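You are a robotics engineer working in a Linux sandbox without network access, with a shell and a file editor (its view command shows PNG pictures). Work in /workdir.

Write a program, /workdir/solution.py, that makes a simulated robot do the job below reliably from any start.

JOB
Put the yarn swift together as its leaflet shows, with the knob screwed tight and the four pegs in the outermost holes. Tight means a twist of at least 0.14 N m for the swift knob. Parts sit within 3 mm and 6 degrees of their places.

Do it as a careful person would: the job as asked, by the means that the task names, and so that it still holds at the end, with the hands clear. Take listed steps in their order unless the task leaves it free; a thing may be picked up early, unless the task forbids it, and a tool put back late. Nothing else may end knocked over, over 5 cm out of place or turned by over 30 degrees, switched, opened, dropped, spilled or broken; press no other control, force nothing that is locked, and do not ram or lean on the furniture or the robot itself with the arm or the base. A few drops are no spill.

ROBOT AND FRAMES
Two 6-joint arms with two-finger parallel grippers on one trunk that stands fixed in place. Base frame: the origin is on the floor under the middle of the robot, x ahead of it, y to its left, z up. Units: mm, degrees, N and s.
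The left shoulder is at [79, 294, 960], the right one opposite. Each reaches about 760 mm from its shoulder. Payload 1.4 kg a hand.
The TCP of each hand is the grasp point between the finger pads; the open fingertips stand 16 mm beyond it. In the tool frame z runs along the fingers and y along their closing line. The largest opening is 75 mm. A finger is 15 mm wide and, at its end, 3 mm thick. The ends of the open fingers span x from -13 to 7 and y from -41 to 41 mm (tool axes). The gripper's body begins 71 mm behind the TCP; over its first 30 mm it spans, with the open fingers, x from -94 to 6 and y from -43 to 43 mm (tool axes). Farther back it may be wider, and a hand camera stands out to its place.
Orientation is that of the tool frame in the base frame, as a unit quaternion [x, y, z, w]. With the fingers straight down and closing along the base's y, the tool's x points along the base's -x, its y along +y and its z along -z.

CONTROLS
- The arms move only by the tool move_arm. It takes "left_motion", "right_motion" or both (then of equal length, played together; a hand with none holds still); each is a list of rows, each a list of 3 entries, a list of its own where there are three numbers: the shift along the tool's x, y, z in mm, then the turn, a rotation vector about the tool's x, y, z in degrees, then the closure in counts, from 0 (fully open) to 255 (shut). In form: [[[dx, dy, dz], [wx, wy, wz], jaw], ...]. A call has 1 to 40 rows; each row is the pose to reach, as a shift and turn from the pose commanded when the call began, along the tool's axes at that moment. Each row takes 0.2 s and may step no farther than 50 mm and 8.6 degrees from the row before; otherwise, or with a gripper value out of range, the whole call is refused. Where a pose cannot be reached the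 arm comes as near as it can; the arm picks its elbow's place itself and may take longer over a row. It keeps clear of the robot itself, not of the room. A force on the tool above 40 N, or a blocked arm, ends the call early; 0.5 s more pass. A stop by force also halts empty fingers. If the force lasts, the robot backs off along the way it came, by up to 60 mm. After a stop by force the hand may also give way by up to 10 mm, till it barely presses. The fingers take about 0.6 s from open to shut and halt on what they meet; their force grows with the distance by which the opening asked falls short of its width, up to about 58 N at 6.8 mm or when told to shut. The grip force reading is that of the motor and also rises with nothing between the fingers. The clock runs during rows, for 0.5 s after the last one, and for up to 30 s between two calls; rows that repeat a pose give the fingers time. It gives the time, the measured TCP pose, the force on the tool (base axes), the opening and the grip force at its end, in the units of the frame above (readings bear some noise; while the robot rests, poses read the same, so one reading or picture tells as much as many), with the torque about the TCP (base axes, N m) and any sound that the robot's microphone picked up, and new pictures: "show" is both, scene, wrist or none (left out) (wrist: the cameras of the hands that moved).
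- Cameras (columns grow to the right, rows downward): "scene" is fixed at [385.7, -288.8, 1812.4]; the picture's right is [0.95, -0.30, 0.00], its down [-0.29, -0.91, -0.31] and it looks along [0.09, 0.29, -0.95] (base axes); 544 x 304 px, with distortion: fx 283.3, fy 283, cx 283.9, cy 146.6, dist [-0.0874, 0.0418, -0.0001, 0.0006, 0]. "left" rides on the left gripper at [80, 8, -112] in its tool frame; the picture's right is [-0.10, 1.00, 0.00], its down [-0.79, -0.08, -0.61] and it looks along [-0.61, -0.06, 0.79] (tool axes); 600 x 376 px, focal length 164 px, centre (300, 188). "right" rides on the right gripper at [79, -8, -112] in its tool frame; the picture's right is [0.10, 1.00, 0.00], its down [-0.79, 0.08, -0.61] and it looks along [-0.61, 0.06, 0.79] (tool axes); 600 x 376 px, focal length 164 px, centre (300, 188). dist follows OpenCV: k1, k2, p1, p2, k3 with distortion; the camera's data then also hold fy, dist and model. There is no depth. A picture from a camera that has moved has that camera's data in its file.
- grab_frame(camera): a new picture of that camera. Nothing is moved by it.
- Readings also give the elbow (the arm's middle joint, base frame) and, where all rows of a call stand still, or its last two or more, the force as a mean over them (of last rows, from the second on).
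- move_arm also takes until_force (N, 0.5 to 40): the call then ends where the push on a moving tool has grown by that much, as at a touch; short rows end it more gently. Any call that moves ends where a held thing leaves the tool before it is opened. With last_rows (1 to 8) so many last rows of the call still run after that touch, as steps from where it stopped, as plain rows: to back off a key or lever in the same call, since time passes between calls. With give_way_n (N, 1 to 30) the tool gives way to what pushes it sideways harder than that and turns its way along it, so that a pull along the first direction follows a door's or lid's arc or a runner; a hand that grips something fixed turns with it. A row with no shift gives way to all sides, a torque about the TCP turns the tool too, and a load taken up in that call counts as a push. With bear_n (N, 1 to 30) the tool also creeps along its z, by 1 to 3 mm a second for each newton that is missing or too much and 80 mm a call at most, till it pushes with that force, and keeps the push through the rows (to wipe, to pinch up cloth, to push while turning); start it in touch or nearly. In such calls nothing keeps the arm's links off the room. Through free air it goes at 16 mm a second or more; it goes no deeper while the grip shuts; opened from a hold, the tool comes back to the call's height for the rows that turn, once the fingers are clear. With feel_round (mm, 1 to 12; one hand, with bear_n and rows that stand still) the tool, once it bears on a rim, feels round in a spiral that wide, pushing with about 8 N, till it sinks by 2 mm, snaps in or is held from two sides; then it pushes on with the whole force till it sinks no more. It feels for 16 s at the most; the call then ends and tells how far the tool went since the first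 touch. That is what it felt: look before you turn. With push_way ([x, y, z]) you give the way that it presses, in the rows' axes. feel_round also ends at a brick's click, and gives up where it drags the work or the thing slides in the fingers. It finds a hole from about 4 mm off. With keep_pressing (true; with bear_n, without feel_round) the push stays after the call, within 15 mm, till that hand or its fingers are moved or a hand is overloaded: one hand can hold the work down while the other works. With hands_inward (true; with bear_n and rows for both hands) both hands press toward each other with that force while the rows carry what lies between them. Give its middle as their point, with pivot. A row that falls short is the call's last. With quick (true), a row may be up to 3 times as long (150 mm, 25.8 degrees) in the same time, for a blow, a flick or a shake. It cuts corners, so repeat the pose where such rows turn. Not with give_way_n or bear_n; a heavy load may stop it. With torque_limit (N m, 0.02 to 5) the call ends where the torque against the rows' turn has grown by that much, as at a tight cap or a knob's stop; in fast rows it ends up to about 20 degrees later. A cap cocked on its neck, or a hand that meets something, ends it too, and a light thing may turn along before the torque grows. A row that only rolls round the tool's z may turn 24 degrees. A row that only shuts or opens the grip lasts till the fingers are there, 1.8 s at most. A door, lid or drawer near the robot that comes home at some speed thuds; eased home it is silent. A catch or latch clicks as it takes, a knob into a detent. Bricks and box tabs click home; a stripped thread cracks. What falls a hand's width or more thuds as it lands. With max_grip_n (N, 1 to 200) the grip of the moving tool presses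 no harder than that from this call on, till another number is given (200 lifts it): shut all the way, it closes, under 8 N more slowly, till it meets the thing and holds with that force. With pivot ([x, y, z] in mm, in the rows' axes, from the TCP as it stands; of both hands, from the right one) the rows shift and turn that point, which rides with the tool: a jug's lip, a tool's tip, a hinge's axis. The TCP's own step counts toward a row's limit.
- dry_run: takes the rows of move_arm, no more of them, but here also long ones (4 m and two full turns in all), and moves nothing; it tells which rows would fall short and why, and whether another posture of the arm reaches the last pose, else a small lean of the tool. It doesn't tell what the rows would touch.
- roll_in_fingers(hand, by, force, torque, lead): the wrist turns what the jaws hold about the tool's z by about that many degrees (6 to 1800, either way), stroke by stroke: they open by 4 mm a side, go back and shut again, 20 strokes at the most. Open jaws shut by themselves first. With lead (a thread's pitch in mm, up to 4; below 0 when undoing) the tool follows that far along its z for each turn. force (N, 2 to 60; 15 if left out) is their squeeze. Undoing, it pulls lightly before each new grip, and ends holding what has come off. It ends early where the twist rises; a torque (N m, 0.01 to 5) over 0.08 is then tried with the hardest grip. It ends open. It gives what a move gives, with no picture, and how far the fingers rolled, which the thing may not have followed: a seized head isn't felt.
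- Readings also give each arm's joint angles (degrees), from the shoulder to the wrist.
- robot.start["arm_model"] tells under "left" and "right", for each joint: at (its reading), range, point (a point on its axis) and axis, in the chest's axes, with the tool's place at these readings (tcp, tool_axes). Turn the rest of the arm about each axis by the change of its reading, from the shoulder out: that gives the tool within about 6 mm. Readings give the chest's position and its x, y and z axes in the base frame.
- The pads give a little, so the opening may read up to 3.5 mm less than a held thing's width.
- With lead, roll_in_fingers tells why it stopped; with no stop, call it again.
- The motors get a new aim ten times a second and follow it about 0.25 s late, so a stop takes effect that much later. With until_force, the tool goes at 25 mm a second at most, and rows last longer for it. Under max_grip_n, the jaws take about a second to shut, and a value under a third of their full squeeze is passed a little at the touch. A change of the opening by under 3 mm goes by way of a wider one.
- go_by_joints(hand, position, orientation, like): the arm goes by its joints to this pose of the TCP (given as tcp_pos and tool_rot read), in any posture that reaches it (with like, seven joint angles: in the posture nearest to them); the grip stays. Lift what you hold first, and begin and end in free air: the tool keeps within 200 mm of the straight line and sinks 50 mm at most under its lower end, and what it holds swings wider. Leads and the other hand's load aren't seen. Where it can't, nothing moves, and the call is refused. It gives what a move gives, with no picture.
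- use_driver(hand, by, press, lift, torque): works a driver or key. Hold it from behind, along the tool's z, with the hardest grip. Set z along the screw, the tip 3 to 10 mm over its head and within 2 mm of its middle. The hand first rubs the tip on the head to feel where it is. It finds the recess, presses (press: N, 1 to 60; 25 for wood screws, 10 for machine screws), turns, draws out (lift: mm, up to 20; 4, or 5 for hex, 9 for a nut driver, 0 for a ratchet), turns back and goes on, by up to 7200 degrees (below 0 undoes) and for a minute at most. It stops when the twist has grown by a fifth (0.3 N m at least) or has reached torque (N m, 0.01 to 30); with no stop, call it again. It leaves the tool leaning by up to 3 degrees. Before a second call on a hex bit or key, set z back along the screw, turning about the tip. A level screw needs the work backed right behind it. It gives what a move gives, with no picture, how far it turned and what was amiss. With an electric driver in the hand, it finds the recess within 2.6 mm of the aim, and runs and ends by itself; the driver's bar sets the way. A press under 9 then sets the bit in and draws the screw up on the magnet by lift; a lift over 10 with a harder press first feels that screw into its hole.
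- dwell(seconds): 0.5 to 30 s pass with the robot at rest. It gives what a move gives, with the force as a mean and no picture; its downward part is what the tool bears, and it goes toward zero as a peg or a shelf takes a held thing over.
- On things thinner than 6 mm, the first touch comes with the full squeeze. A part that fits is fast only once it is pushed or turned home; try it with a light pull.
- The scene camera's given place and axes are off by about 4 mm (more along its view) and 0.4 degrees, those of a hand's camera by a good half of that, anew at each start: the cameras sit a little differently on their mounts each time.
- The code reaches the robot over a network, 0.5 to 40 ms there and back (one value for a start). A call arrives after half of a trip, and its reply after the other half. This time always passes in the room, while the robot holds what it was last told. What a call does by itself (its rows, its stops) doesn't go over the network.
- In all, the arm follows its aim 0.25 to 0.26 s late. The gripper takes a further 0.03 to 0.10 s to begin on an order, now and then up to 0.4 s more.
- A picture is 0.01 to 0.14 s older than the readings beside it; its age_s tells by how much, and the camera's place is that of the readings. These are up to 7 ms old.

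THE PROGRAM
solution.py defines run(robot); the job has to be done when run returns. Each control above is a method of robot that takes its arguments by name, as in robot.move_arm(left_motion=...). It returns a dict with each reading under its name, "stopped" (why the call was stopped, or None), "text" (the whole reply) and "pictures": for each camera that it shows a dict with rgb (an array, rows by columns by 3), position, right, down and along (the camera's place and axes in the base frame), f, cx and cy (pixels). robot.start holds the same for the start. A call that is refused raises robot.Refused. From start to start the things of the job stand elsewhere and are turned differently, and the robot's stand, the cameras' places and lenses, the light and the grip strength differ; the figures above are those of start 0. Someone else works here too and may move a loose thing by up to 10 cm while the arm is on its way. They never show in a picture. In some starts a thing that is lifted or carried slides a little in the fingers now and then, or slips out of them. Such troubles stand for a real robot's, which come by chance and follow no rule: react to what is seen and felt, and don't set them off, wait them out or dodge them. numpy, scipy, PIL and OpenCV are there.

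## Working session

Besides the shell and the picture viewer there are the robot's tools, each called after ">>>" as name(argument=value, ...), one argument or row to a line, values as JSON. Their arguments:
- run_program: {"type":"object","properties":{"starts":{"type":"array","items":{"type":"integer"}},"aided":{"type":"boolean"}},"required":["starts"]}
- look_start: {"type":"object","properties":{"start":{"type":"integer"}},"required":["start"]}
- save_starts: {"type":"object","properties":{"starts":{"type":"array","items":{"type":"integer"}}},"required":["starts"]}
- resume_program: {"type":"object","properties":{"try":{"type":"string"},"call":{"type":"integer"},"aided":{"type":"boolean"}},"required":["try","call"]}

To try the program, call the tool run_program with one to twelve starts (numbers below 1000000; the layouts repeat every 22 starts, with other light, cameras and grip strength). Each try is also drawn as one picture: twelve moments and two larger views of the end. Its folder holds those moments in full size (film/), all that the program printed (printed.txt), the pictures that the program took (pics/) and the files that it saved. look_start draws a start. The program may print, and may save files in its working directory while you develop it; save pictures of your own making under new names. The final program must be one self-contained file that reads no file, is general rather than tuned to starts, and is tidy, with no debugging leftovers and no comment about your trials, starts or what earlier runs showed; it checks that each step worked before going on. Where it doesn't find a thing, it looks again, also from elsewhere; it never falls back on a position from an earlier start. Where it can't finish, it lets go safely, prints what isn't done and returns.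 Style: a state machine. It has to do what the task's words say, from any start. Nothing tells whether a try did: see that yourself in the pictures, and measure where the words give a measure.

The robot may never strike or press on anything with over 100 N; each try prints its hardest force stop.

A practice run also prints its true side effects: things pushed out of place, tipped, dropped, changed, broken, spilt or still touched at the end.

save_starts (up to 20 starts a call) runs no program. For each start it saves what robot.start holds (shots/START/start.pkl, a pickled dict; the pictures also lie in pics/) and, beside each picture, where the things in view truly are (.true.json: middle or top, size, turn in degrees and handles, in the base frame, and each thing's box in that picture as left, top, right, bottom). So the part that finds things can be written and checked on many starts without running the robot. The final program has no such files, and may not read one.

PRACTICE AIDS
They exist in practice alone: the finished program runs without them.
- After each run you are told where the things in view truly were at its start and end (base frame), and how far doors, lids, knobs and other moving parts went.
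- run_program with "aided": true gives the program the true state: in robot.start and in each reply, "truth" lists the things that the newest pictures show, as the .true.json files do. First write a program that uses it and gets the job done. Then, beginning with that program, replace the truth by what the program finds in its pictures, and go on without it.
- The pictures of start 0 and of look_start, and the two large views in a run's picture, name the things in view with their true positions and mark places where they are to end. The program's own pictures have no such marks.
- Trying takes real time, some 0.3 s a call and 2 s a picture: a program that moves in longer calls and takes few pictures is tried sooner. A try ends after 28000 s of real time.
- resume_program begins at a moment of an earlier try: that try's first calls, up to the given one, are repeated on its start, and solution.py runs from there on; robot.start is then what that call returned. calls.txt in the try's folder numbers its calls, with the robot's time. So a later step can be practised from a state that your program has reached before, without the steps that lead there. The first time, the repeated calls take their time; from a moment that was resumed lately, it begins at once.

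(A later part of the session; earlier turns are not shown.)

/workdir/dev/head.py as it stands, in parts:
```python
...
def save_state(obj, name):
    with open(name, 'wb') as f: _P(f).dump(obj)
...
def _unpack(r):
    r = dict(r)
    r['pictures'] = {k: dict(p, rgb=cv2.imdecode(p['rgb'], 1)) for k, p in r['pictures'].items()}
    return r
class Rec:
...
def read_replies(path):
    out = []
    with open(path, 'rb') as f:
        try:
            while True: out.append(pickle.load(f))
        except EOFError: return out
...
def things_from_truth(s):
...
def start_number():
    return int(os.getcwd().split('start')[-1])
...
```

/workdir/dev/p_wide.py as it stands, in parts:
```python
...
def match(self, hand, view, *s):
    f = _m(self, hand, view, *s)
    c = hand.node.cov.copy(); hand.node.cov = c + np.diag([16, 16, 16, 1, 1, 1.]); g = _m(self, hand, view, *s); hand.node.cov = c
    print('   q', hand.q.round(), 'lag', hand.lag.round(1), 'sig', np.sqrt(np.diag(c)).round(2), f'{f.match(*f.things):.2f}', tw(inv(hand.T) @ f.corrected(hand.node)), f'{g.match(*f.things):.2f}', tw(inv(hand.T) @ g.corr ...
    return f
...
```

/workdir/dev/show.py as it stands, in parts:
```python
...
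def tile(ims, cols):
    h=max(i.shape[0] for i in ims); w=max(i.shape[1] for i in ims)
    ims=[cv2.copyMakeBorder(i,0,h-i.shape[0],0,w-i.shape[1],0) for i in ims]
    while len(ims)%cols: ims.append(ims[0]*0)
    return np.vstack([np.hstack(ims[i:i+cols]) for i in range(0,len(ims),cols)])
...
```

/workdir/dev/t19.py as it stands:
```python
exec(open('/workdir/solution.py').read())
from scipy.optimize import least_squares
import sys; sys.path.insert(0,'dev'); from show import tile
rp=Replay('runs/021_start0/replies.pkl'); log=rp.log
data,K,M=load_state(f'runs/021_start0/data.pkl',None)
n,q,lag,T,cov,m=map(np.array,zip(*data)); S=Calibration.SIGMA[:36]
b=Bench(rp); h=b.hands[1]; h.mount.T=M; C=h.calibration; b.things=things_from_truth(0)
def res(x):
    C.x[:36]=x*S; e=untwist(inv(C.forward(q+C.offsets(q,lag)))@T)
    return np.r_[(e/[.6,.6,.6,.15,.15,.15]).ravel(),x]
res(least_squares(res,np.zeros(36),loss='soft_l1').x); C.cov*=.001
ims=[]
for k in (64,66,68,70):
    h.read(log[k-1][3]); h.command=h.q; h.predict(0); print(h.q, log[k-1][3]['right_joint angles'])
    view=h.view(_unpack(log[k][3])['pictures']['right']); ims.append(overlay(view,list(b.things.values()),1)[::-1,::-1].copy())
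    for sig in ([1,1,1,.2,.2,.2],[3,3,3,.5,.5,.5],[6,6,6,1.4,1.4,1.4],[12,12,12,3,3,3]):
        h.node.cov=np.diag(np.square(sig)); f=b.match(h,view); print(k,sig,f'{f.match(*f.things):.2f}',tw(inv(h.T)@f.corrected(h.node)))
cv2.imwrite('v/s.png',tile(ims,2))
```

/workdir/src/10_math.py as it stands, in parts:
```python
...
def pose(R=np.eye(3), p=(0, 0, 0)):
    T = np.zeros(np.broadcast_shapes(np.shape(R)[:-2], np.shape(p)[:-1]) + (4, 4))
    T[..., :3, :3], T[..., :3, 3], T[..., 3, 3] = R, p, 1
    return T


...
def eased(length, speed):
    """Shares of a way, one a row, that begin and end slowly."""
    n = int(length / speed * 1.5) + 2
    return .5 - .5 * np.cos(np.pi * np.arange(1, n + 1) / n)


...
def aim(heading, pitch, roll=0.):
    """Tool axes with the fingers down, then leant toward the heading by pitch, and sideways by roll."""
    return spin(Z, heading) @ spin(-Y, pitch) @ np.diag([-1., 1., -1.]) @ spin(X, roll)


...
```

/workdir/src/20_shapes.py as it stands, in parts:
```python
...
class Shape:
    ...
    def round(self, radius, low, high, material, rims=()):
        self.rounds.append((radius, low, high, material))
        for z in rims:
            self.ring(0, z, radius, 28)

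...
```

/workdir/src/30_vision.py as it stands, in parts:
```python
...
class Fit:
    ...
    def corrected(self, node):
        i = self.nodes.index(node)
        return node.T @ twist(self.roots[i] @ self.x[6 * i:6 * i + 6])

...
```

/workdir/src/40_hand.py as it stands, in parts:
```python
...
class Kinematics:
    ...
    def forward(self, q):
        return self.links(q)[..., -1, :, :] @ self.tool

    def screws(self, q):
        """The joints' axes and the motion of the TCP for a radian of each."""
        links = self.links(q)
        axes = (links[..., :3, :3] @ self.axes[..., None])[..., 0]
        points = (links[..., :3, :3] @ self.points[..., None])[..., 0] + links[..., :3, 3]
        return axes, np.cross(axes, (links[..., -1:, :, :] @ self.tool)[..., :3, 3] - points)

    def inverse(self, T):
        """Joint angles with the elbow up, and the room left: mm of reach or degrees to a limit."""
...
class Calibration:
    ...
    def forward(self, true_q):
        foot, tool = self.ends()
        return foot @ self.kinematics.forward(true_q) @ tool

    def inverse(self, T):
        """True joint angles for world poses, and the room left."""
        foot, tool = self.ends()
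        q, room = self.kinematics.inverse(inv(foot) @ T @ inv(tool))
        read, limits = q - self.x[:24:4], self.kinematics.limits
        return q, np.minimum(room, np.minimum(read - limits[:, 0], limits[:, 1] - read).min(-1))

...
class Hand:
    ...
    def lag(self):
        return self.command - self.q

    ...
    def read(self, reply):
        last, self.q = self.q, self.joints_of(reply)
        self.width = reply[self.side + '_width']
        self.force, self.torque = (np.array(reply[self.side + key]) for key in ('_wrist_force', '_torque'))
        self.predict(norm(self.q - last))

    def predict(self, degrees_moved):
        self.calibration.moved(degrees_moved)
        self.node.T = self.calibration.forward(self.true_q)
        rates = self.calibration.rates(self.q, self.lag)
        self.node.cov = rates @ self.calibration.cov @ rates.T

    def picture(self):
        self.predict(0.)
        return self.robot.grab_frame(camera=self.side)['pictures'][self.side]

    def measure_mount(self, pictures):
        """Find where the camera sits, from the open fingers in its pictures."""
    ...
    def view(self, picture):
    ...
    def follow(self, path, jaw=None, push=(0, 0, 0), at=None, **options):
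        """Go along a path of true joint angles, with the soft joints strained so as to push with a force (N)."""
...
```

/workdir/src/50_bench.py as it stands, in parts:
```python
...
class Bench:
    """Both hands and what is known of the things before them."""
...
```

```bash
cd /workdir; cat > dev/x10.py <<'E'
def run(robot):
    robot = Rec(robot, 65)
    for k in range(6):
        r = robot.grab_frame(camera='right'); print(robot.n, r['pictures']['right']['age_s'], r['pictures']['right']['position'])
        r = robot.dwell(seconds=.5 + .13 * k); print(robot.n, r['t'], r['right_joint angles'], r['right_wrist_force'], r['right_tcp_pos'])
    robot.grab_frame(camera='scene')
E
dev/mk dev/head.py dev/x10.py
```

```text
(no output)
```

>>> resume_program(
  try="021_start0",
  call=65,
)

```text
start 0: the program ran to its end; ended at 94 s after 13 calls; force stops 0; side effects: none; picture: runs/022_start0/film.png
truly, at the start (base frame, mm): cross foot middle [373.0, -214.0, 759.0], turned 83.0 degrees; nylon spacer middle [526.0, -386.0, 757.0], turned -2.0 degrees; wooden washer middle [543.0, -237.0, 755.0], turned 76.0 degrees; swift arm middle [587.0, 53.0, 758.0], turned -90.0 degrees; swift arm middle [648.0, -7.0, 758.0], turned -90.0 degrees; skein peg middle [472.0, 353.0, 816.0], turned -90.0 degrees; skein peg middle [472.0, 303.0, 816.0], turned -90.0 degrees; skein peg middle [472.0, 253.0, 816.0], turned -90.0 degrees; skein peg middle [472.0, 203.0, 816.0], turned -90.0 degrees; swift knob middle [565.0, -291.0, 759.0], turned -40.0 degrees; swift base middle [472.0, 23.0, 790.0], turned -45.0 degrees; blue parts board middle [522.0, 23.0, 754.0], turned -90.0 degrees
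truly, at the end (base frame, mm): cross foot middle [373.0, -214.0, 759.0], turned 83.0 degrees; nylon spacer middle [526.0, -386.0, 757.0], turned -2.0 degrees; wooden washer middle [543.0, -237.0, 755.0], turned 76.0 degrees; swift arm middle [587.0, 53.0, 758.0], turned -90.0 degrees; swift arm middle [648.0, -7.0, 758.0], turned -90.0 degrees; skein peg middle [472.0, 353.0, 816.0], turned -90.0 degrees; skein peg middle [472.0, 303.0, 816.0], turned -90.0 degrees; skein peg middle [472.0, 253.0, 816.0], turned -90.0 degrees; skein peg middle [472.0, 203.0, 816.0], turned -90.0 degrees; swift knob middle [565.0, -291.0, 759.0], turned -40.0 degrees; swift base middle [472.0, 23.0, 790.0], turned -45.0 degrees; blue parts board middle [522.0, 23.0, 754.0], turned -90.0 degrees; yarn swift leaflet middle [857.0, 79.0, 873.0], turned -78.0 degrees
66 0.051 [ 413.2  -14.9 1041.8]
67 87.2 [24.5, 62.4, 0.0, 24.6, 85.1, 74.7, 59.1] [6.0, 2.6, 1.0] [485.3, -18.2, 930.2]
68 0.029 [ 413.7  -14.9 1046.4]
69 88.3 [24.5, 62.4, 0.0, 25.0, 85.1, 74.7, 59.1] [5.1, 3.1, 0.3] [484.8, -18.8, 928.2]
70 0.043 [ 413.4  -15.  1045.1]
71 89.6 [24.5, 62.3, 0.0, 25.0, 85.1, 74.7, 59.1] [6.4, 2.6, 0.4] [484.7, -18.9, 928.0]
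72 0.043 [ 413.4  -15.1 1045. ]
73 91.0 [24.4, 62.3, 0.0, 25.1, 85.1, 74.7, 59.1] [6.8, 3.9, 0.8] [484.7, -19.0, 928.0]
74 0.043 [ 413.4  -15.1 1045. ]
75 92.6 [24.4, 62.3, 0.0, 25.1, 85.1, 74.7, 59.1] [5.3, 2.8, 1.4] [484.7, -19.0, 928.1]
76 0.022 [ 413.4  -15.2 1045.1]
77 94.2 [24.4, 62.3, 0.0, 25.1, 85.0, 74.7, 59.1] [5.9, 2.5, 0.8] [484.8, -19.1, 928.1]
```

```bash
cd /workdir; python - <<'E'
src=open('dev/t19.py').read().split('ims=[]')[0]
exec(src)
l2={x[0]:x for x in read_replies('runs/022_start0/replies.pkl')}
for k in range(66,78,2):
    h.read(l2[k-1][3]); h.command=h.q; h.predict(0); T0=h.T.copy(); view=h.view(_unpack(l2[k][3])['pictures']['right']); best=None
    for d in (-12,-8,-4,0,4,8,12):
        h.node.T=C.forward(h.true_q+[0,0,d,0,0,0]); h.node.cov=np.diag(np.square([8,8,8,2,2,2])); f=b.match(h,view); m=f.match(*f.things)
        if best is None or m>best[0]: best=m,f.corrected(h.node)
    print(k,f'{best[0]:.2f}',C.inverse(best[1])[0]-C.inverse(T0)[0],h.q)
E
```

```text
66 0.87 [ 0.03 -0.14 -8.35  0.15 -0.27  0.  ] [24.51 62.99 24.79 85.94 74.74 59.16]
68 0.88 [ 0.07 -7.08  8.77 -7.46 -0.16  0.12] [24.5  62.03 25.22 84.77 74.7  59.05]
70 0.93 [ 0.14 -9.17 18.49 -9.29  0.07  0.03] [24.44 62.34 25.1  85.01 74.64 59.05]
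72 0.93 [ 0.15 -9.12 18.51 -9.22  0.1   0.05] [24.44 62.14 25.53 84.77 74.64 59.05]
74 0.93 [ 0.17 -9.15 18.54 -9.25  0.13  0.08] [24.43 62.1  25.6  84.74 74.64 59.04]
76 0.93 [ 0.14 -9.13 18.53 -9.22  0.1   0.06] [24.43 62.13 25.52 84.79 74.64 59.04]
```

```bash
cd /workdir; cat > dev/t21.py <<'E'
src=open('dev/t19.py').read().split('ims=[]')[0]
exec(src)
l2={x[0]:x for x in read_replies('runs/022_start0/replies.pkl')}
def first_order(q,c):
    ax,mo=K.screws(q); J=np.c_[mo,ax].T; return np.degrees(np.linalg.solve(J,np.r_[c,0,0,0]))
rows=[(a,b_,c_) for a,b_,c_ in zip(n,q,T)]
for L,ks in ((log,(66,68)),(l2,(66,68,70,76))):
  for k in ks:
    h.read(L[k-1][3]); h.command=h.q; h.predict(0); view=h.view(_unpack(L[k][3])['pictures']['right']); best=None
    for d in (-12,-8,-4,0,4,8,12):
        h.node.T=C.forward(h.true_q+[0,0,d,0,0,0]); h.node.cov=np.diag(np.square([8,8,8,2,2,2])); f=b.match(h,view); m=f.match(*f.things)
        if best is None or m>best[0]: best=m,f.corrected(h.node)
    rows.append((k,h.q,best[1]))
for k,qq,TT in rows:
    qt,room=K.inverse(TT); print(k,qq.round(),f'room {K.inverse(K.forward(qq))[1]:.0f}','e',(qt-qq).round(1),'first',first_order(qq,[-24,-1,-.8]).round(1),'rest',(qt-qq-first_order(qq,[-24,-1,-.8])).round(1))
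E
python dev/t21.py
```

```text
4 [  3.  16.  86.  70.  85. -27.] room 18 e [ 0.  -5.7  6.3 -6.5  0.8  2.8] first [ 0.1 -5.5  7.2 -1.7  0.   0.1] rest [-0.  -0.2 -0.9 -4.8  0.7  2.7]
6 [ 18.  20.  88.  71.  83. -25.] room 17 e [ 1.1 -5.3  6.2 -6.9  1.   3.9] first [ 1.  -5.2  7.3 -2.2  0.   1. ] rest [ 0.  -0.1 -1.  -4.7  1.   2.8]
8 [ 29.  27.  88.  74.  78. -35.] room 14 e [ 1.6 -5.   6.5 -8.   0.8  4.7] first [ 1.6 -4.8  7.3 -2.8 -0.3  1.7] rest [ 0.  -0.1 -0.8 -5.1  1.   3. ]
10 [ 36.  23.  84.  69.  83. -53.] room 19 e [ 2.  -4.5  5.7 -7.   1.   4.9] first [ 2.  -4.6  6.8 -2.4  0.1  2. ] rest [-0.   0.1 -1.  -4.6  0.9  2.9]
12 [ 31.  37.  68.  62.  93. -56.] room 26 e [ 1.7 -5.3  7.9 -7.9  1.   4.1] first [ 1.5 -5.6  9.3 -3.6  0.3  1.4] rest [ 0.2  0.3 -1.4 -4.2  0.6  2.6]
14 [ 42.  37.  68.  63.  85. -78.] room 25 e [ 1.8 -4.6  6.9 -7.8  1.3  4.6] first [ 2.  -5.   8.3 -3.5  0.4  1.9] rest [-0.2  0.4 -1.4 -4.3  0.9  2.6]
16 [ 36.  33.  76.  64.  99. -82.] room 24 e [ 1.9 -4.4  6.2 -6.8  0.8  4.4] first [ 1.8 -4.8  7.6 -2.6  0.2  1.8] rest [ 0.1  0.4 -1.5 -4.2  0.5  2.6]
18 [ 26.  22.  88.  65. 103. -91.] room 23 e [ 1.7 -4.8  5.7 -6.2  0.8  4.3] first [ 1.5 -4.8  6.9 -1.7  0.1  1.5] rest [ 0.3  0.1 -1.2 -4.5  0.6  2.8]
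20 [ 24.  27.  90.  55. 105. -94.] room 24 e [ 1.5 -4.8  6.3 -6.7  0.8  4.1] first [ 1.3 -4.7  7.2 -2.1  0.2  1.3] rest [ 0.2 -0.1 -0.8 -4.6  0.6  2.7]
22 [  16.   12.  101.   60.   87. -103.] room 15 e [ 1.3 -5.3  5.5 -6.   1.   3.8] first [ 0.9 -5.   6.3 -1.3  0.1  0.9] rest [ 0.4 -0.3 -0.8 -4.7  0.8  2.9]
24 [   8.   17.   92.   59.   91. -112.] room 6 e [ 0.7 -5.4  6.1 -6.3  0.7  3.2] first [ 0.4 -5.2  7.  -1.8  0.1  0.3] rest [ 0.3 -0.1 -0.9 -4.6  0.6  2.9]
26 [ 10.  17. 102.  49.  87. -76.] room 39 e [ 0.5 -5.2  5.8 -6.3  0.9  3.2] first [ 0.5 -5.   6.7 -1.8  0.1  0.5] rest [ 0.  -0.3 -0.9 -4.5  0.8  2.7]
28 [ 28.  16.  94.  69. 104. -66.] room 19 e [ 1.8 -4.6  5.1 -5.7  0.8  4.6] first [ 1.7 -4.6  6.1 -1.1  0.   1.8] rest [ 0.1  0.  -1.  -4.6  0.7  2.8]
30 [  7.  30.  74.  72.  84. -58.] room 16 e [ 0.5 -6.   8.2 -7.9  0.9  3. ] first [ 0.3 -6.   9.3 -3.3  0.   0.3] rest [ 0.3  0.  -1.1 -4.5  0.8  2.7]
32 [  5.  27.  77.  67.  99. -26.] room 21 e [ 0.3 -5.9  7.9 -7.7  0.3  2.8] first [ 0.2 -5.8  8.8 -3.   0.   0.2] rest [ 0.1 -0.1 -1.  -4.7  0.3  2.6]
34 [ 21.  33.  79.  81. 102.   2.] room 7 e [ 0.9 -5.5  7.9 -8.5  0.3  3.7] first [ 1.1 -5.2  8.5 -3.  -0.3  1.1] rest [-0.2 -0.3 -0.6 -5.5  0.5  2.6]
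36 [ 43.  35.  74.  78. 114.  -0.] room 10 e [ 2.  -4.7  7.3 -7.8  0.6  4.9] first [ 2.1 -4.2  7.  -1.8 -0.3  2.3] rest [-0.1 -0.4  0.3 -6.   0.8  2.6]
38 [48. 39. 67. 84. 99.  6.] room 4 e [ 2.2 -5.   7.8 -8.9  0.6  4.8] first [ 2.3 -4.4  7.5 -2.7 -0.4  2.3] rest [-0.1 -0.6  0.3 -6.1  1.   2.5]
40 [ 57.  35.  62.  73. 109. -19.] room 15 e [ 2.5 -3.3  5.  -6.1  1.2  5.3] first [ 2.6 -3.8  6.2 -1.6  0.4  2.7] rest [-0.1  0.4 -1.2 -4.6  0.7  2.6]
42 [ 54.  33.  67.  73. 100. -37.] room 15 e [ 2.8 -3.5  5.2 -6.7  1.3  5.2] first [ 2.6 -3.9  6.2 -1.9  0.4  2.6] rest [ 0.3  0.3 -1.  -4.8  0.9  2.6]
44 [ 45.  37.  71.  81. 107. -57.] room 7 e [ 2.5 -4.2  6.5 -7.4  0.4  5.1] first [ 2.2 -4.3  7.3 -2.3 -0.3  2.3] rest [ 0.3  0.1 -0.8 -5.1  0.7  2.9]
46 [ 40.  24.  84.  72.  87. -19.] room 16 e [ 2.6 -4.3  5.4 -6.8  1.2  5. ] first [ 2.2 -4.4  6.5 -2.2  0.   2.2] rest [ 0.4  0.1 -1.1 -4.6  1.2  2.7]
48 [ 42.  20.  93.  52.  82. -23.] room 36 e [ 2.3 -4.   4.9 -6.7  1.6  4.9] first [ 2.3 -4.1  5.8 -2.   0.6  2.3] rest [-0.1  0.  -0.9 -4.7  1.1  2.6]
50 [ 19.  17.  98.  55.  78. -17.] room 33 e [ 1.4 -5.2  5.9 -6.8  1.2  3.9] first [ 1.1 -5.   6.7 -2.   0.2  1.1] rest [ 0.3 -0.3 -0.8 -4.8  1.   2.8]
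52 [ 8. 25. 86. 72. 72. -3.] room 16 e [ 0.6 -5.8  7.4 -7.9  0.9  3.1] first [ 0.4 -5.4  8.  -2.7 -0.   0.4] rest [ 0.2 -0.4 -0.6 -5.2  0.9  2.7]
54 [30. 37. 71. 69. 68.  9.] room 19 e [ 1.4 -5.8  8.8 -9.5  1.3  4.4] first [ 1.5 -5.7  9.5 -4.4  0.1  1.6] rest [-0.1 -0.1 -0.6 -5.1  1.2  2.8]
56 [32. 34. 72. 79. 79. 29.] room 9 e [ 1.5 -5.6  8.5 -9.2  0.9  4.2] first [ 1.6 -5.4  8.8 -3.7 -0.2  1.6] rest [-0.1 -0.2 -0.3 -5.5  1.   2.6]
58 [41. 32. 74. 70. 86. 26.] room 18 e [ 2.1 -4.7  6.8 -7.9  1.2  4.9] first [ 2.  -4.7  7.6 -3.   0.1  2. ] rest [ 0.   0.1 -0.8 -4.9  1.1  2.8]
60 [30. 44. 58. 71. 69. 37.] room 17 e [  1.6  -6.9  11.4 -10.8   1.4   4.1] first [ 1.4 -6.8 12.  -5.7  0.1  1.5] rest [ 0.2 -0.1 -0.6 -5.2  1.2  2.6]
62 [21. 40. 64. 75. 79. 56.] room 13 e [ 1.1 -6.5 10.2 -9.7  0.9  3.7] first [ 1.  -6.5 11.1 -4.8  0.   1. ] rest [ 0.2  0.  -0.9 -4.9  0.9  2.7]
64 [31. 48. 57. 68. 71. 77.] room 20 e [  1.3  -6.7  11.5 -10.8   1.5   4.1] first [ 1.4 -6.8 12.3 -6.   0.2  1.5] rest [-0.1  0.  -0.8 -4.9  1.3  2.6]
70 [16. 18. 90. 78. 81. 47.] room 10 e [ 0.9 -5.5  6.4 -7.2  0.8  3.7] first [ 0.9 -5.2  7.1 -2.  -0.1  0.9] rest [-0.1 -0.3 -0.7 -5.2  0.9  2.8]
72 [19.  7. 99. 68. 84. 51.] room 20 e [ 1.2 -5.4  5.3 -6.   1.   4. ] first [ 1.3 -5.   5.9 -1.   0.1  1.3] rest [-0.  -0.3 -0.6 -5.   0.9  2.7]
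74 [ 24.   5. 102.  65.  92.  55.] room 23 e [ 1.6 -5.2  4.9 -5.6  1.1  4.3] first [ 1.7 -4.8  5.4 -0.6  0.2  1.6] rest [-0.  -0.4 -0.6 -5.   0.8  2.6]
76 [ 17.  14. 105.  52.  77.  60.] room 36 e [ 1.1 -5.5  6.  -6.8  1.1  3.5] first [ 1.  -4.9  6.3 -1.7  0.2  1. ] rest [ 0.1 -0.6 -0.4 -5.1  1.   2.5]
78 [  7.   8. 100.  72.  80.  32.] room 16 e [ 0.5 -5.6  5.5 -6.   0.7  3.1] first [ 0.4 -5.2  6.2 -1.  -0.   0.4] rest [ 0.1 -0.4 -0.6 -5.   0.7  2.7]
80 [ 31.  14. 103.  67. 106. -19.] room 21 e [ 2.  -4.3  4.6 -5.4  0.6  5. ] first [ 2.  -4.3  5.5 -0.7 -0.1  2.1] rest [-0.  -0.1 -0.9 -4.7  0.7  2.9]
82 [ 41.   2. 118.  41. 101. -42.] room 47 e [ 2.9 -4.   3.4 -4.4  1.9  5.4] first [ 2.9 -3.9  4.2  0.2  0.9  2.8] rest [ 0.1 -0.1 -0.8 -4.6  1.   2.6]
84 [ -3.  10. 103.  77.  65. -62.] room 11 e [-0.3 -5.5  5.6 -6.3  0.8  2.1] first [-0.4 -5.   6.1 -0.9  0.1 -0.5] rest [ 0.1 -0.5 -0.5 -5.4  0.7  2.6]
86 [ 10.  55.  37.  72.  81. -97.] room 11 e [  0.3 -11.   18.9 -14.2   0.8   3.1] first [  0.4 -13.   24.5 -11.6   0.1   0.3] rest [-0.   2.  -5.6 -2.6  0.7  2.8]
89 [ 24.  25.  87.  65.  84. 104.] room 14 e [ 1.3 -5.1  6.7 -7.4  1.2  4. ] first [ 1.3 -5.   7.4 -2.6  0.1  1.3] rest [-0.  -0.1 -0.8 -4.8  1.1  2.7]
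91 [41. 17. 98. 58. 84. 99.] room 19 e [ 2.4 -4.4  5.3 -6.9  1.7  5.1] first [ 2.4 -4.1  5.5 -1.7  0.3  2.4] rest [ 0.  -0.3 -0.3 -5.2  1.4  2.7]
93 [ 11.  12. 101.  56.  79. 105.] room 13 e [ 0.7 -5.3  5.5 -6.1  1.   3.1] first [ 0.6 -5.1  6.4 -1.4  0.1  0.6] rest [ 0.1 -0.2 -0.8 -4.7  0.9  2.5]
66 [25. 63. 25. 86. 75. 59.] room 2 e [  1.1 -16.1  21.7 -20.1   1.1   3.6] first [  1.  -24.4  48.3 -24.2   0.1   1.1] rest [  0.1   8.4 -26.6   4.    1.    2.6]
68 [14. 33. 84. 61. 66. 66.] room 27 e [ 0.8 -5.6 13.3 -8.9  1.1  3.2] first [ 0.7 -5.3  8.7 -3.7  0.   0.8] rest [ 0.1 -0.3  4.6 -5.2  1.1  2.4]
66 [25. 63. 25. 86. 75. 59.] room 2 e [  1.1 -16.3  22.  -20.1   1.1   3.6] first [  1.  -24.9  49.2 -24.6   0.1   1.1] rest [  0.1   8.6 -27.2   4.5   1.    2.6]
68 [25. 62. 25. 85. 75. 59.] room 3 e [  1.2 -17.4  27.4 -21.6   1.2   3.8] first [  1.  -23.9  47.1 -23.5   0.1   1.1] rest [  0.1   6.5 -19.8   1.9   1.    2.7]
70 [24. 62. 25. 85. 75. 59.] room 3 e [  1.2 -17.7  33.6 -21.8   1.3   3.7] first [  1.  -24.2  47.7 -23.8   0.1   1. ] rest [  0.2   6.5 -14.1   2.    1.2   2.7]
76 [24. 62. 26. 85. 75. 59.] room 3 e [  1.2 -17.6  33.5 -21.7   1.3   3.8] first [  1.  -23.3  46.  -23.    0.1   1. ] rest [  0.2   5.7 -12.5   1.3   1.2   2.7]
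```

```bash
cd /workdir; cat > dev/x11.py <<'E'
def run(robot):
    robot = Rec(robot)
    s = start_number(); b = Bench(robot); L, R = b.hands; b.things = th = things_from_truth(s)
    for t in th.values(): t.cov *= .1
    cy = th['board'].T[1, 3]; out = {}
    def jmove(h, q, v=30): h.follow(h.true_q + np.outer(eased(5 * abs(q - h.true_q).max(), v), q - h.true_q))
    for h, o, sg in ((R, L, -1), (L, R, 1)):
        jmove(o, o.calibration.inverse(pose(aim(0, 12), (290, -sg * 480, 980)))[0])
        pics = [robot.start['pictures'][h.side]]
        jmove(h, h.calibration.inverse(pose(aim(-sg * 30, 10), (400, cy * .5 + sg * 300, 980)))[0])
        pics.append(h.picture()); h.measure_mount(pics); data = []; K = h.kinematics; last = [None]
        def shot(tag):
            pic = h.picture(); view = h.view(pic); best = None; keep = h.node.T
            if last[0] is None: last[0] = np.zeros(6)
            for d in ((0, 0, 0), (0, 4, 0), (0, -4, 0), (-4, 8, -4), (4, -8, 4), (0, 8, 0), (0, -8, 0)):
                h.node.T = K.forward(h.q + last[0] + np.r_[0, d, 0, 0]); h.node.cov = np.diag(np.square([8, 8, 8, 2, 2, 2.])) * (3 if not data else 1); f = b.match(h, view); m = f.match(*f.things)
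                if best is None or m > best[0]: best = m, f.corrected(h.node)
                if m > .82: break
            h.node.T = keep; e = K.inverse(best[1])[0] - h.q
            if best[0] > .7: last[0] = e; data.append((robot.n, t[0], h.q.copy(), h.lag.copy(), best[1], tag))
            print(h.side[0], robot.n, t[0], tag, h.q.round(), f'{best[0]:.2f}', e.round(1), 'lag', h.lag.round(1))
        t = [robot.last.get('t', 0)]; shot('a')
        q0 = K.inverse(pose(aim(-sg * 25, 0), (440, sg * 130, 930)))[0]
        for j3 in (95, 75, 60, 50, 44, 38, 32, 26, 20, 45, 70):
            q = q0.copy(); q[2] = j3
            j2 = np.arange(0, 80, .5); qs = np.tile(q, (len(j2), 1)); qs[:, 1] = j2; qs[:, 3] = q0[1:4].sum() - j2 - j3 - 3
            q = qs[np.argmin(abs(K.forward(qs)[:, 2, 3] - 935))]
            jmove(h, q, 20); t[0] = robot.last['t']; shot('moved')
            for k in range(2 if j3 < 46 or j3 == 70 else 0):
                h.read(robot.dwell(seconds=1.)); t[0] = robot.last['t']; shot('dwell')
        out[h.side] = data, K
    save_state(out, 'data.pkl')
E
dev/mk dev/head.py dev/x11.py
```

```text
(no output)
```

>>> run_program(
  starts=[0,1],
)

```text
start 0: the program ran to its end; ended at 126 s after 108 calls; force stops 0; side effects: none; picture: runs/023_start0/film.png
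truly, at the start (base frame, mm): cross foot middle [373.0, -214.0, 759.0], turned 83.0 degrees; nylon spacer middle [526.0, -386.0, 757.0], turned -2.0 degrees; wooden washer middle [543.0, -237.0, 755.0], turned 76.0 degrees; swift arm middle [587.0, 53.0, 758.0], turned -90.0 degrees; swift arm middle [648.0, -7.0, 758.0], turned -90.0 degrees; skein peg middle [472.0, 353.0, 816.0], turned -90.0 degrees; skein peg middle [472.0, 303.0, 816.0], turned -90.0 degrees; skein peg middle [472.0, 253.0, 816.0], turned -90.0 degrees; skein peg middle [472.0, 203.0, 816.0], turned -90.0 degrees; swift knob middle [565.0, -291.0, 759.0], turned -40.0 degrees; swift base middle [472.0, 23.0, 790.0], turned -45.0 degrees; blue parts board middle [522.0, 23.0, 754.0], turned -90.0 degrees
truly, at the end (base frame, mm): cross foot middle [373.0, -214.0, 759.0], turned 83.0 degrees; nylon spacer middle [526.0, -386.0, 757.0], turned -2.0 degrees; wooden washer middle [543.0, -237.0, 755.0], turned 76.0 degrees; swift arm middle [587.0, 53.0, 758.0], turned -90.0 degrees; swift arm middle [648.0, -7.0, 758.0], turned -90.0 degrees; skein peg middle [472.0, 353.0, 816.0], turned -90.0 degrees; skein peg middle [472.0, 303.0, 816.0], turned -90.0 degrees; skein peg middle [472.0, 253.0, 816.0], turned -90.0 degrees; skein peg middle [472.0, 203.0, 816.0], turned -90.0 degrees; swift knob middle [565.0, -291.0, 759.0], turned -40.0 degrees; swift base middle [472.0, 23.0, 790.0], turned -45.0 degrees; blue parts board middle [522.0, 23.0, 754.0], turned -90.0 degrees
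5 -2.1  0.9] lag [ 0.4  0.7 -0.3  0.2  0.6  0.3]
l 68 84.4 moved [24. 49. 44. 83. 90. -1.] 0.92 [-1.4  1.8 -2.8  2.6 -2.1  0.9] lag [ 0.3  0.9 -0.8  0.7  0.3  0.3]
l 70 86.5 dwell [24. 49. 44. 83. 90. -1.] 0.91 [-1.4  1.9 -3.   2.8 -2.   0.9] lag [ 0.3  0.8 -0.7  0.7  0.3  0.3]
l 72 88.5 dwell [24. 49. 44. 83. 90. -1.] 0.93 [-1.4  1.6 -2.5  2.5 -2.   0.9] lag [ 0.3  0.8 -0.7  0.6  0.3  0.3]
l 74 90.6 moved [24. 52. 39. 86. 90. -1.] 0.92 [-1.2  2.2 -3.6  3.1 -2.   0.9] lag [ 0.2  1.3 -1.4  1.1  0.1  0.2]
l 76 92.7 dwell [24. 52. 39. 86. 90. -1.] 0.93 [-1.2  2.5 -4.1  3.4 -2.   0.9] lag [ 0.1  1.3 -1.4  1.1  0.1  0.2]
l 78 94.8 dwell [24. 52. 39. 86. 90. -1.] 0.92 [-1.2  2.5 -4.2  3.5 -2.   0.9] lag [ 0.1  1.2 -1.3  1.1  0.1  0.2]
l 80 96.8 moved [24. 55. 34. 87. 90. -1.] 0.93 [-1.3  3.  -5.3  3.9 -2.   1. ] lag [ 0.1  2.  -2.9  2.5  0.1  0.3]
l 82 98.7 dwell [24. 55. 34. 87. 90. -1.] 0.92 [-1.3  3.  -5.1  3.8 -2.   0.9] lag [ 0.1  1.9 -2.8  2.4  0.1  0.3]
l 84 100.8 dwell [24. 55. 34. 87. 90. -1.] 0.93 [-1.3  2.9 -5.1  3.8 -2.   0.9] lag [ 0.1  1.9 -2.8  2.4  0.1  0.3]
l 86 102.9 moved [24. 55. 34. 87. 90. -1.] 0.93 [-1.3  3.3 -5.6  4.2 -2.   0.9] lag [ 0.1  4.3 -8.9  5.8  0.   0.3]
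l 88 104.9 dwell [24. 56. 34. 87. 90. -1.] 0.93 [-1.3  3.1 -5.2  4.  -2.   0.9] lag [ 0.1  4.1 -8.6  5.5  0.   0.3]
l 90 106.9 dwell [24. 56. 34. 87. 90. -1.] 0.93 [-1.3  3.1 -5.4  4.1 -2.   0.9] lag [ 0.1  4.1 -8.6  5.5  0.   0.3]
l 92 109.5 moved [24. 55. 34. 86. 90. -1.] 0.93 [-1.3  3.1 -5.5  3.9 -2.   0.9] lag [  0.1   7.5 -14.1   9.2   0.    0.4]
l 94 111.5 dwell [24. 55. 34. 86. 90. -1.] 0.93 [-1.3  3.6 -6.3  4.4 -2.   0.9] lag [  0.1   7.5 -14.1   9.2   0.    0.4]
l 96 113.5 dwell [24. 55. 33. 86. 90. -1.] 0.93 [-1.3  3.  -5.2  3.8 -2.   0.9] lag [  0.1   7.4 -13.9   9.1   0.    0.3]
l 98 115.8 moved [24. 47. 49. 80. 90. -1.] 0.92 [-1.4  1.8 -2.5  2.6 -2.   0.9] lag [ 0.   1.  -3.5  2.2 -0.   0.2]
l 100 117.6 dwell [24. 47. 49. 80. 90. -1.] 0.92 [-1.3  1.8 -2.6  2.7 -2.   0.9] lag [ 0.   1.  -3.6  2.2 -0.   0.2]
l 102 119.5 dwell [24. 47. 49. 80. 90. -1.] 0.93 [-1.3  1.7 -2.4  2.6 -2.   0.9] lag [ 0.   1.  -3.6  2.2 -0.   0.2]
l 104 122.4 moved [24. 33. 72. 72. 90. -1.] 0.94 [-1.2  1.1 -1.1  1.8 -2.1  1. ] lag [-0.  -0.  -1.5  1.1 -0.1 -0.1]
l 106 124.3 dwell [24. 33. 72. 72. 90. -1.] 0.94 [-1.2  1.1 -1.1  1.8 -2.   1. ] lag [ 0.   0.  -1.6  1.1 -0.1 -0.1]
l 108 126.3 dwell [24. 33. 72. 72. 90. -1.] 0.94 [-1.2  1.1 -1.1  1.8 -2.1  1. ] lag [ 0.   0.  -1.6  1.1 -0.1 -0.1]

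start 1: the program ran to its end; ended at 153 s after 108 calls; force stops 0; side effects: none; picture: runs/023_start1/film.png
truly, at the start (base frame, mm): cross foot middle [391.0, -382.0, 759.0], turned -104.0 degrees; nylon spacer middle [568.0, -408.0, 760.0], turned 27.0 degrees; wooden washer middle [631.0, -457.0, 755.0], turned -116.0 degrees; swift arm middle [587.0, -97.0, 758.0], turned -90.0 degrees; swift arm middle [648.0, -157.0, 758.0], turned -90.0 degrees; skein peg middle [472.0, 203.0, 816.0], turned -90.0 degrees; skein peg middle [472.0, 153.0, 816.0], turned -90.0 degrees; skein peg middle [472.0, 103.0, 816.0], turned -90.0 degrees; skein peg middle [472.0, 53.0, 816.0], turned -90.0 degrees; swift knob middle [536.0, -468.0, 759.0], turned 136.0 degrees; swift base middle [472.0, -127.0, 790.0], turned -45.0 degrees; blue parts board middle [522.0, -127.0, 754.0], turned -90.0 degrees
truly, at the end (base frame, mm): cross foot middle [391.0, -382.0, 759.0], turned -104.0 degrees; nylon spacer middle [568.0, -408.0, 760.0], turned 27.0 degrees; wooden washer middle [631.0, -457.0, 755.0], turned -116.0 degrees; swift arm middle [587.0, -97.0, 758.0], turned -90.0 degrees; swift arm middle [648.0, -157.0, 758.0], turned -90.0 degrees; skein peg middle [472.0, 203.0, 816.0], turned -90.0 degrees; skein peg middle [472.0, 153.0, 816.0], turned -90.0 degrees; skein peg middle [472.0, 103.0, 816.0], turned -90.0 degrees; skein peg middle [472.0, 53.0, 816.0], turned -90.0 degrees; swift knob middle [536.0, -468.0, 759.0], turned 136.0 degrees; swift base middle [472.0, -127.0, 790.0], turned -45.0 degrees; blue parts board middle [522.0, -127.0, 754.0], turned -90.0 degrees
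3.2] lag [-0.   1.1 -0.8  0.5 -0.3 -0.3]
l 68 110.4 moved [24. 49. 45. 83. 90. -1.] 0.93 [-0.3  3.1 -5.1  4.3  1.9  3.2] lag [-0.1  1.3 -1.2  0.7 -0.4 -0.5]
l 70 112.4 dwell [24. 49. 45. 83. 90. -1.] 0.92 [-0.3  3.1 -5.2  4.4  1.9  3.2] lag [-0.1  1.2 -1.2  0.7 -0.4 -0.5]
l 72 114.3 dwell [24. 49. 45. 83. 90. -1.] 0.92 [-0.3  3.  -5.1  4.3  1.9  3.2] lag [-0.1  1.2 -1.1  0.7 -0.4 -0.5]
l 74 116.2 moved [24. 52. 39. 85. 90. -1.] 0.91 [-0.2  3.7 -6.5  4.9  1.9  3.3] lag [ 0.   1.3 -1.6  2.  -0.1 -0.3]
l 76 118.2 dwell [24. 52. 39. 85. 90. -1.] 0.92 [-0.2  3.6 -6.4  4.8  1.9  3.3] lag [ 0.   1.3 -1.5  1.9 -0.1 -0.3]
l 78 120.2 dwell [24. 52. 39. 85. 90. -1.] 0.91 [-0.2  3.5 -6.1  4.6  1.9  3.3] lag [ 0.1  1.2 -1.4  1.9 -0.1 -0.3]
l 80 122.3 moved [24. 54. 35. 84. 90. -1.] 0.91 [-0.4  4.4 -7.9  5.6  1.7  3.2] lag [ 0.   2.5 -3.8  5.2  0.4  0.2]
l 82 124.2 dwell [24. 54. 35. 84. 90. -1.] 0.91 [-0.4  4.3 -7.7  5.4  1.7  3.3] lag [ 0.   2.5 -3.7  5.2  0.4  0.2]
l 84 126.3 dwell [24. 54. 35. 84. 90. -1.] 0.91 [-0.4  4.4 -7.9  5.5  1.7  3.2] lag [ 0.   2.4 -3.6  5.1  0.4  0.2]
l 86 128.6 moved [24. 56. 34. 84. 90. -1.] 0.90 [-0.2  4.4 -7.6  5.4  1.8  3.1] lag [ 0.   3.8 -8.7  8.2  0.4  0.3]
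l 88 130.6 dwell [24. 56. 34. 84. 90. -1.] 0.90 [-0.2  4.5 -7.8  5.5  1.8  3.2] lag [ 0.   3.8 -8.8  8.2  0.4  0.3]
l 90 132.8 dwell [24. 56. 34. 84. 90. -1.] 0.90 [-0.2  4.5 -7.8  5.5  1.8  3.2] lag [ 0.   3.8 -8.8  8.2  0.4  0.3]
l 92 135.5 moved [24. 56. 34. 84. 90. -1.] 0.91 [-0.3  4.6 -7.8  5.6  1.8  3.2] lag [  0.1   7.  -14.3  11.4   0.4   0.2]
l 94 137.6 dwell [24. 56. 33. 84. 90. -1.] 0.89 [-0.4  4.7 -8.4  5.7  1.7  3.3] lag [ -0.    7.  -13.2  11.4   0.3   0.2]
l 96 139.7 dwell [24. 56. 33. 84. 90. -1.] 0.90 [-0.4  4.6 -8.2  5.6  1.7  3.2] lag [ -0.    7.  -13.2  11.4   0.3   0.2]
l 98 142.2 moved [24. 47. 49. 80. 90. -1.] 0.93 [-0.3  2.9 -4.4  4.1  1.6  3.1] lag [-0.1  0.8 -3.3  2.5 -0.1 -0.1]
l 100 144.4 dwell [24. 47. 49. 80. 90. -1.] 0.93 [-0.3  2.8 -4.4  4.1  1.6  3.1] lag [-0.1  0.8 -3.3  2.5 -0.1 -0.1]
l 102 146.4 dwell [24. 47. 49. 80. 90. -1.] 0.92 [-0.3  2.9 -4.5  4.1  1.6  3.1] lag [-0.1  0.9 -3.4  2.5 -0.1 -0.1]
l 104 149.4 moved [24. 32. 73. 71. 90. -1.] 0.95 [-0.4  2.1 -2.6  3.1  1.7  3.1] lag [-0.1  0.5 -2.5  1.9 -0.3 -0.3]
l 106 151.4 dwell [24. 32. 73. 71. 90. -1.] 0.95 [-0.4  2.  -2.5  3.   1.7  3.1] lag [-0.1  0.5 -2.5  1.9 -0.3 -0.3]
l 108 153.3 dwell [24. 32. 73. 71. 90. -1.] 0.95 [-0.4  2.  -2.6  3.   1.7  3.1] lag [-0.1  0.6 -2.5  1.9 -0.3 -0.3]
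```

```bash
cd /workdir; cat runs/023_start0/printed.txt runs/023_start1/printed.txt | cut -c1-110 | head -70
```

```text
r 4 0 a [  3.  15.  86.  70.  86. -27.] 0.91 [-0.  -5.7  6.3 -6.5  0.7  2.7] lag [ 0.2  0.5 -0.3 -0.8 -0.4  0.
r 6 10.3 moved [24. 17. 95. 65. 90. -1.] 0.87 [ 1.5 -5.   5.5 -6.3  0.8  4.2] lag [ 0.1  0.7 -0.  -0.2  0.4  0
r 8 13.4 moved [24. 31. 75. 71. 90. -0.] 0.91 [ 1.4 -5.6  7.8 -8.   0.8  4. ] lag [-0.2  0.5 -0.7  0.6 -0.   0
r 10 16.1 moved [24. 40. 60. 77. 90. -0.] 0.92 [ 1.4 -6.7 10.5 -9.6  1.   3.9] lag [-0.3  0.3  0.  -0.1 -0.1 -
r 12 18.4 moved [24. 46. 50. 81. 90. -1.] 0.93 [  1.3  -7.9  13.1 -10.9   0.9   3.8] lag [-0.2  0.7 -0.7  0.1 
r 14 20.4 moved [24. 50. 44. 84. 90. -1.] 0.93 [  1.3  -9.1  15.7 -12.3   1.    3.8] lag [-0.1  0.6 -0.3 -0.  
r 16 22.4 dwell [24. 50. 44. 84. 90. -1.] 0.93 [  1.3  -9.1  15.8 -12.4   1.    3.8] lag [-0.1  0.5 -0.3 -0.1 
r 18 24.4 dwell [24. 50. 44. 84. 90. -1.] 0.93 [  1.3  -9.2  15.9 -12.5   1.    3.8] lag [-0.1  0.5 -0.2 -0.1 
r 20 26.6 moved [24. 53. 38. 87. 90. -1.] 0.92 [  1.3 -10.8  19.3 -14.2   0.9   3.8] lag [-0.   0.5 -0.  -0.1 
r 22 28.6 dwell [24. 53. 38. 87. 90. -1.] 0.92 [  1.3 -10.8  19.3 -14.2   0.9   3.8] lag [-0.   0.5 -0.  -0.1 
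r 24 30.6 dwell [24. 53. 38. 87. 90. -1.] 0.92 [  1.3 -10.8  19.2 -14.1   0.9   3.8] lag [-0.   0.5 -0.1 -0.  
r 26 32.8 moved [24. 55. 34. 89. 90. -1.] 0.91 [  1.1 -12.3  22.4 -15.8   0.9   3.7] lag [-0.1  1.6 -2.1  0.8 
r 28 34.9 dwell [24. 55. 34. 89. 90. -1.] 0.91 [  1.1 -12.2  22.3 -15.7   0.9   3.7] lag [-0.1  1.6 -2.1  0.8 
r 30 36.9 dwell [24. 55. 34. 88. 90. -1.] 0.90 [  1.1 -12.3  22.3 -15.8   0.9   3.7] lag [-0.1  1.6 -2.2  0.8 
r 32 38.6 moved [24. 55. 34. 88. 90. -1.] 0.91 [  1.3 -12.3  22.4 -15.7   0.9   3.8] lag [-0.1  4.5 -8.3  4.1 
r 34 40.7 dwell [24. 55. 34. 88. 90. -1.] 0.91 [  1.2 -12.4  22.5 -15.8   0.9   3.7] lag [-0.1  4.5 -8.2  4.  
r 36 42.7 dwell [24. 55. 34. 88. 90. -1.] 0.91 [  1.2 -12.3  22.5 -15.8   0.9   3.7] lag [-0.1  4.5 -8.2  4.  
r 38 45.4 moved [24. 56. 32. 89. 90. -1.] 0.90 [  1.1 -12.8  23.5 -16.4   0.9   3.8] lag [ -0.2   6.9 -12.9   
r 40 47.4 dwell [24. 56. 33. 89. 90. -1.] 0.91 [  1.1 -12.8  23.4 -16.3   0.9   3.8] lag [ -0.2   6.9 -13.    
r 42 49.4 dwell [24. 56. 33. 89. 90. -1.] 0.90 [  1.1 -12.8  23.4 -16.3   0.9   3.8] lag [ -0.2   7.  -13.1   
r 44 51.9 moved [24. 47. 51. 80. 90. -1.] 0.93 [  1.2  -7.7  13.9 -10.8   0.9   3.8] lag [-0.2  1.1 -6.1  2.8 
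r 46 53.9 dwell [24. 47. 51. 80. 90. -1.] 0.93 [  1.3  -7.7  12.9 -10.8   0.9   3.8] lag [-0.1  1.1 -5.6  2.7 
r 48 56.0 dwell [24. 47. 51. 80. 90. -1.] 0.93 [  1.3  -7.6  12.7 -10.7   1.    3.8] lag [-0.2  1.3 -5.7  2.8 
r 50 58.9 moved [24. 33. 72. 71. 90. -1.] 0.91 [ 1.4 -5.5  7.8 -7.9  1.   3.9] lag [ 0.   0.3 -2.   1.2  0.2  
r 52 60.9 dwell [24. 33. 72. 71. 90. -1.] 0.91 [ 1.3 -5.5  7.8 -7.9  1.   3.8] lag [ 0.   0.3 -2.1  1.2  0.2  
r 54 62.9 dwell [24. 33. 72. 71. 90. -1.] 0.91 [ 1.3 -5.5  7.8 -7.9  1.   3.8] lag [ 0.   0.3 -2.1  1.2  0.2  
l 58 0 a [ -1.  15.  86.  70.  85. -30.] 0.96 [-1.6  1.2 -1.3  1.6 -2.7  0.7] lag [ 0.6  0.4 -0.4  0.4  0.5  0
l 60 74.5 moved [24. 17. 95. 65. 90. -1.] 0.92 [-1.6  0.7 -0.6  1.5 -2.1  0.8] lag [ 0.3  0.4  0.6 -0.3  0.6  
l 62 77.5 moved [24. 31. 75. 71. 90. -1.] 0.94 [-1.5  1.  -1.1  1.8 -2.   0.8] lag [ 0.3  0.8 -0.5  0.3  0.6  
l 64 80.2 moved [24. 40. 60. 77. 90. -1.] 0.94 [-1.4  1.1 -1.4  1.9 -2.   0.9] lag [ 0.4  0.7 -0.6  0.4  0.7  
l 66 82.4 moved [24. 46. 50. 81. 90. -1.] 0.93 [-1.4  1.7 -2.5  2.5 -2.1  0.9] lag [ 0.4  0.7 -0.3  0.2  0.6  
l 68 84.4 moved [24. 49. 44. 83. 90. -1.] 0.92 [-1.4  1.8 -2.8  2.6 -2.1  0.9] lag [ 0.3  0.9 -0.8  0.7  0.3  
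l 70 86.5 dwell [24. 49. 44. 83. 90. -1.] 0.91 [-1.4  1.9 -3.   2.8 -2.   0.9] lag [ 0.3  0.8 -0.7  0.7  0.3  
l 72 88.5 dwell [24. 49. 44. 83. 90. -1.] 0.93 [-1.4  1.6 -2.5  2.5 -2.   0.9] lag [ 0.3  0.8 -0.7  0.6  0.3  
l 74 90.6 moved [24. 52. 39. 86. 90. -1.] 0.92 [-1.2  2.2 -3.6  3.1 -2.   0.9] lag [ 0.2  1.3 -1.4  1.1  0.1  
l 76 92.7 dwell [24. 52. 39. 86. 90. -1.] 0.93 [-1.2  2.5 -4.1  3.4 -2.   0.9] lag [ 0.1  1.3 -1.4  1.1  0.1  
l 78 94.8 dwell [24. 52. 39. 86. 90. -1.] 0.92 [-1.2  2.5 -4.2  3.5 -2.   0.9] lag [ 0.1  1.2 -1.3  1.1  0.1  
l 80 96.8 moved [24. 55. 34. 87. 90. -1.] 0.93 [-1.3  3.  -5.3  3.9 -2.   1. ] lag [ 0.1  2.  -2.9  2.5  0.1  
l 82 98.7 dwell [24. 55. 34. 87. 90. -1.] 0.92 [-1.3  3.  -5.1  3.8 -2.   0.9] lag [ 0.1  1.9 -2.8  2.4  0.1  
l 84 100.8 dwell [24. 55. 34. 87. 90. -1.] 0.93 [-1.3  2.9 -5.1  3.8 -2.   0.9] lag [ 0.1  1.9 -2.8  2.4  0.1 
l 86 102.9 moved [24. 55. 34. 87. 90. -1.] 0.93 [-1.3  3.3 -5.6  4.2 -2.   0.9] lag [ 0.1  4.3 -8.9  5.8  0.  
l 88 104.9 dwell [24. 56. 34. 87. 90. -1.] 0.93 [-1.3  3.1 -5.2  4.  -2.   0.9] lag [ 0.1  4.1 -8.6  5.5  0.  
l 90 106.9 dwell [24. 56. 34. 87. 90. -1.] 0.93 [-1.3  3.1 -5.4  4.1 -2.   0.9] lag [ 0.1  4.1 -8.6  5.5  0.  
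l 92 109.5 moved [24. 55. 34. 86. 90. -1.] 0.93 [-1.3  3.1 -5.5  3.9 -2.   0.9] lag [  0.1   7.5 -14.1   9.2  
l 94 111.5 dwell [24. 55. 34. 86. 90. -1.] 0.93 [-1.3  3.6 -6.3  4.4 -2.   0.9] lag [  0.1   7.5 -14.1   9.2  
l 96 113.5 dwell [24. 55. 33. 86. 90. -1.] 0.93 [-1.3  3.  -5.2  3.8 -2.   0.9] lag [  0.1   7.4 -13.9   9.1  
l 98 115.8 moved [24. 47. 49. 80. 90. -1.] 0.92 [-1.4  1.8 -2.5  2.6 -2.   0.9] lag [ 0.   1.  -3.5  2.2 -0.  
l 100 117.6 dwell [24. 47. 49. 80. 90. -1.] 0.92 [-1.3  1.8 -2.6  2.7 -2.   0.9] lag [ 0.   1.  -3.6  2.2 -0. 
l 102 119.5 dwell [24. 47. 49. 80. 90. -1.] 0.93 [-1.3  1.7 -2.4  2.6 -2.   0.9] lag [ 0.   1.  -3.6  2.2 -0. 
l 104 122.4 moved [24. 33. 72. 72. 90. -1.] 0.94 [-1.2  1.1 -1.1  1.8 -2.1  1. ] lag [-0.  -0.  -1.5  1.1 -0.1
l 106 124.3 dwell [24. 33. 72. 72. 90. -1.] 0.94 [-1.2  1.1 -1.1  1.8 -2.   1. ] lag [ 0.   0.  -1.6  1.1 -0.1
l 108 126.3 dwell [24. 33. 72. 72. 90. -1.] 0.94 [-1.2  1.1 -1.1  1.8 -2.1  1. ] lag [ 0.   0.  -1.6  1.1 -0.1
r 4 0 a [ -9.  17.  84.  71.  84. -39.] 0.86 [ 0.8  6.  -7.3  7.3 -0.8  0.5] lag [-0.3  0.4 -0.2 -0.1 -0.5 -0.
r 6 10.4 moved [24. 18. 95. 65. 90. -1.] 0.92 [-1.7  5.7 -6.2  6.7 -0.4 -1.4] lag [ 0.3 -0.2  0.6 -0.4  0.6  0
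r 8 13.4 moved [24. 31. 75. 71. 90. -1.] 0.92 [-2.1  5.6 -7.6  7.9 -1.  -2.1] lag [ 0.3  0.6 -0.5  0.4  0.5  0
r 10 16.1 moved [24. 40. 60. 77. 90. -1.] 0.89 [-1.9  6.6 -9.9  9.1 -1.  -2.1] lag [ 0.3  0.8 -0.7  0.6  0.3  
r 12 18.4 moved [24. 45. 51. 79. 90. -1.] 0.88 [ -1.7   8.2 -13.2  11.   -0.8  -1.9] lag [ 0.2  1.2 -1.5  2.  
r 14 20.5 moved [24. 49. 45. 78. 90. -1.] 0.88 [ -1.6   9.3 -15.4  11.9  -0.8  -1.7] lag [ 0.1  1.3 -1.4  5.6 
r 16 22.5 dwell [24. 49. 45. 78. 90. -1.] 0.86 [ -1.6   9.1 -15.1  11.8  -0.8  -1.7] lag [ 0.   1.2 -1.3  5.6 
r 18 24.6 dwell [24. 49. 45. 78. 90. -1.] 0.87 [ -1.6   9.2 -15.3  11.9  -0.8  -1.7] lag [ 0.1  1.2 -1.2  5.5 
r 20 27.1 moved [24. 53. 38. 77. 90. -1.] 0.84 [ -1.5  10.9 -18.9  13.5  -0.8  -1.7] lag [ 0.1  0.4  0.  10.3 
r 22 29.2 dwell [24. 52. 38. 76. 90. -1.] 0.83 [ -1.6  12.5 -22.2  15.3  -0.8  -1.8] lag [ 0.1  0.8 -0.4 10.8 
r 24 31.3 dwell [24. 52. 38. 76. 90. -1.] 0.83 [ -1.6  13.4 -24.   16.3  -0.8  -1.7] lag [ 0.1  0.7 -0.3 10.7 
r 26 34.0 moved [24. 55. 34. 75. 90. -1.] 0.81 [ -1.6  11.5 -20.2  14.2  -0.9  -1.7] lag [ 0.2  1.5 -2.4 14.6 
r 28 39.1 dwell [24. 55. 34. 75. 90. -1.] 0.81 [ -1.6  11.5 -20.   14.1  -0.9  -1.7] lag [ 0.2  1.5 -2.3 14.5 
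r 30 44.1 dwell [24. 55. 34. 75. 90. -1.] 0.80 [ -1.6  11.5 -20.1  14.1  -0.9  -1.7] lag [ 0.2  1.5 -2.3 14.5 
r 32 49.2 moved [24. 57. 33. 75. 90. -1.] 0.79 [ -1.7   8.9 -16.   11.3  -1.   -1.9] lag [ 0.1  2.8 -7.2 17.3 
r 34 54.4 dwell [24. 57. 33. 75. 90. -1.] 0.80 [ -1.7  11.4 -19.6  14.   -1.   -1.8] lag [ 0.1  2.9 -7.8 17.3 
r 36 58.4 dwell [24. 57. 34. 75. 90. -1.] 0.80 [ -1.7  11.4 -19.8  14.1  -1.   -1.7] lag [ 0.1  3.  -8.  17.4 
r 38 64.2 moved [24. 57. 32. 74. 90. -1.] 0.80 [ -1.7  10.5 -17.8  13.   -1.   -1.8] lag [ -0.    5.4 -12.   2
```

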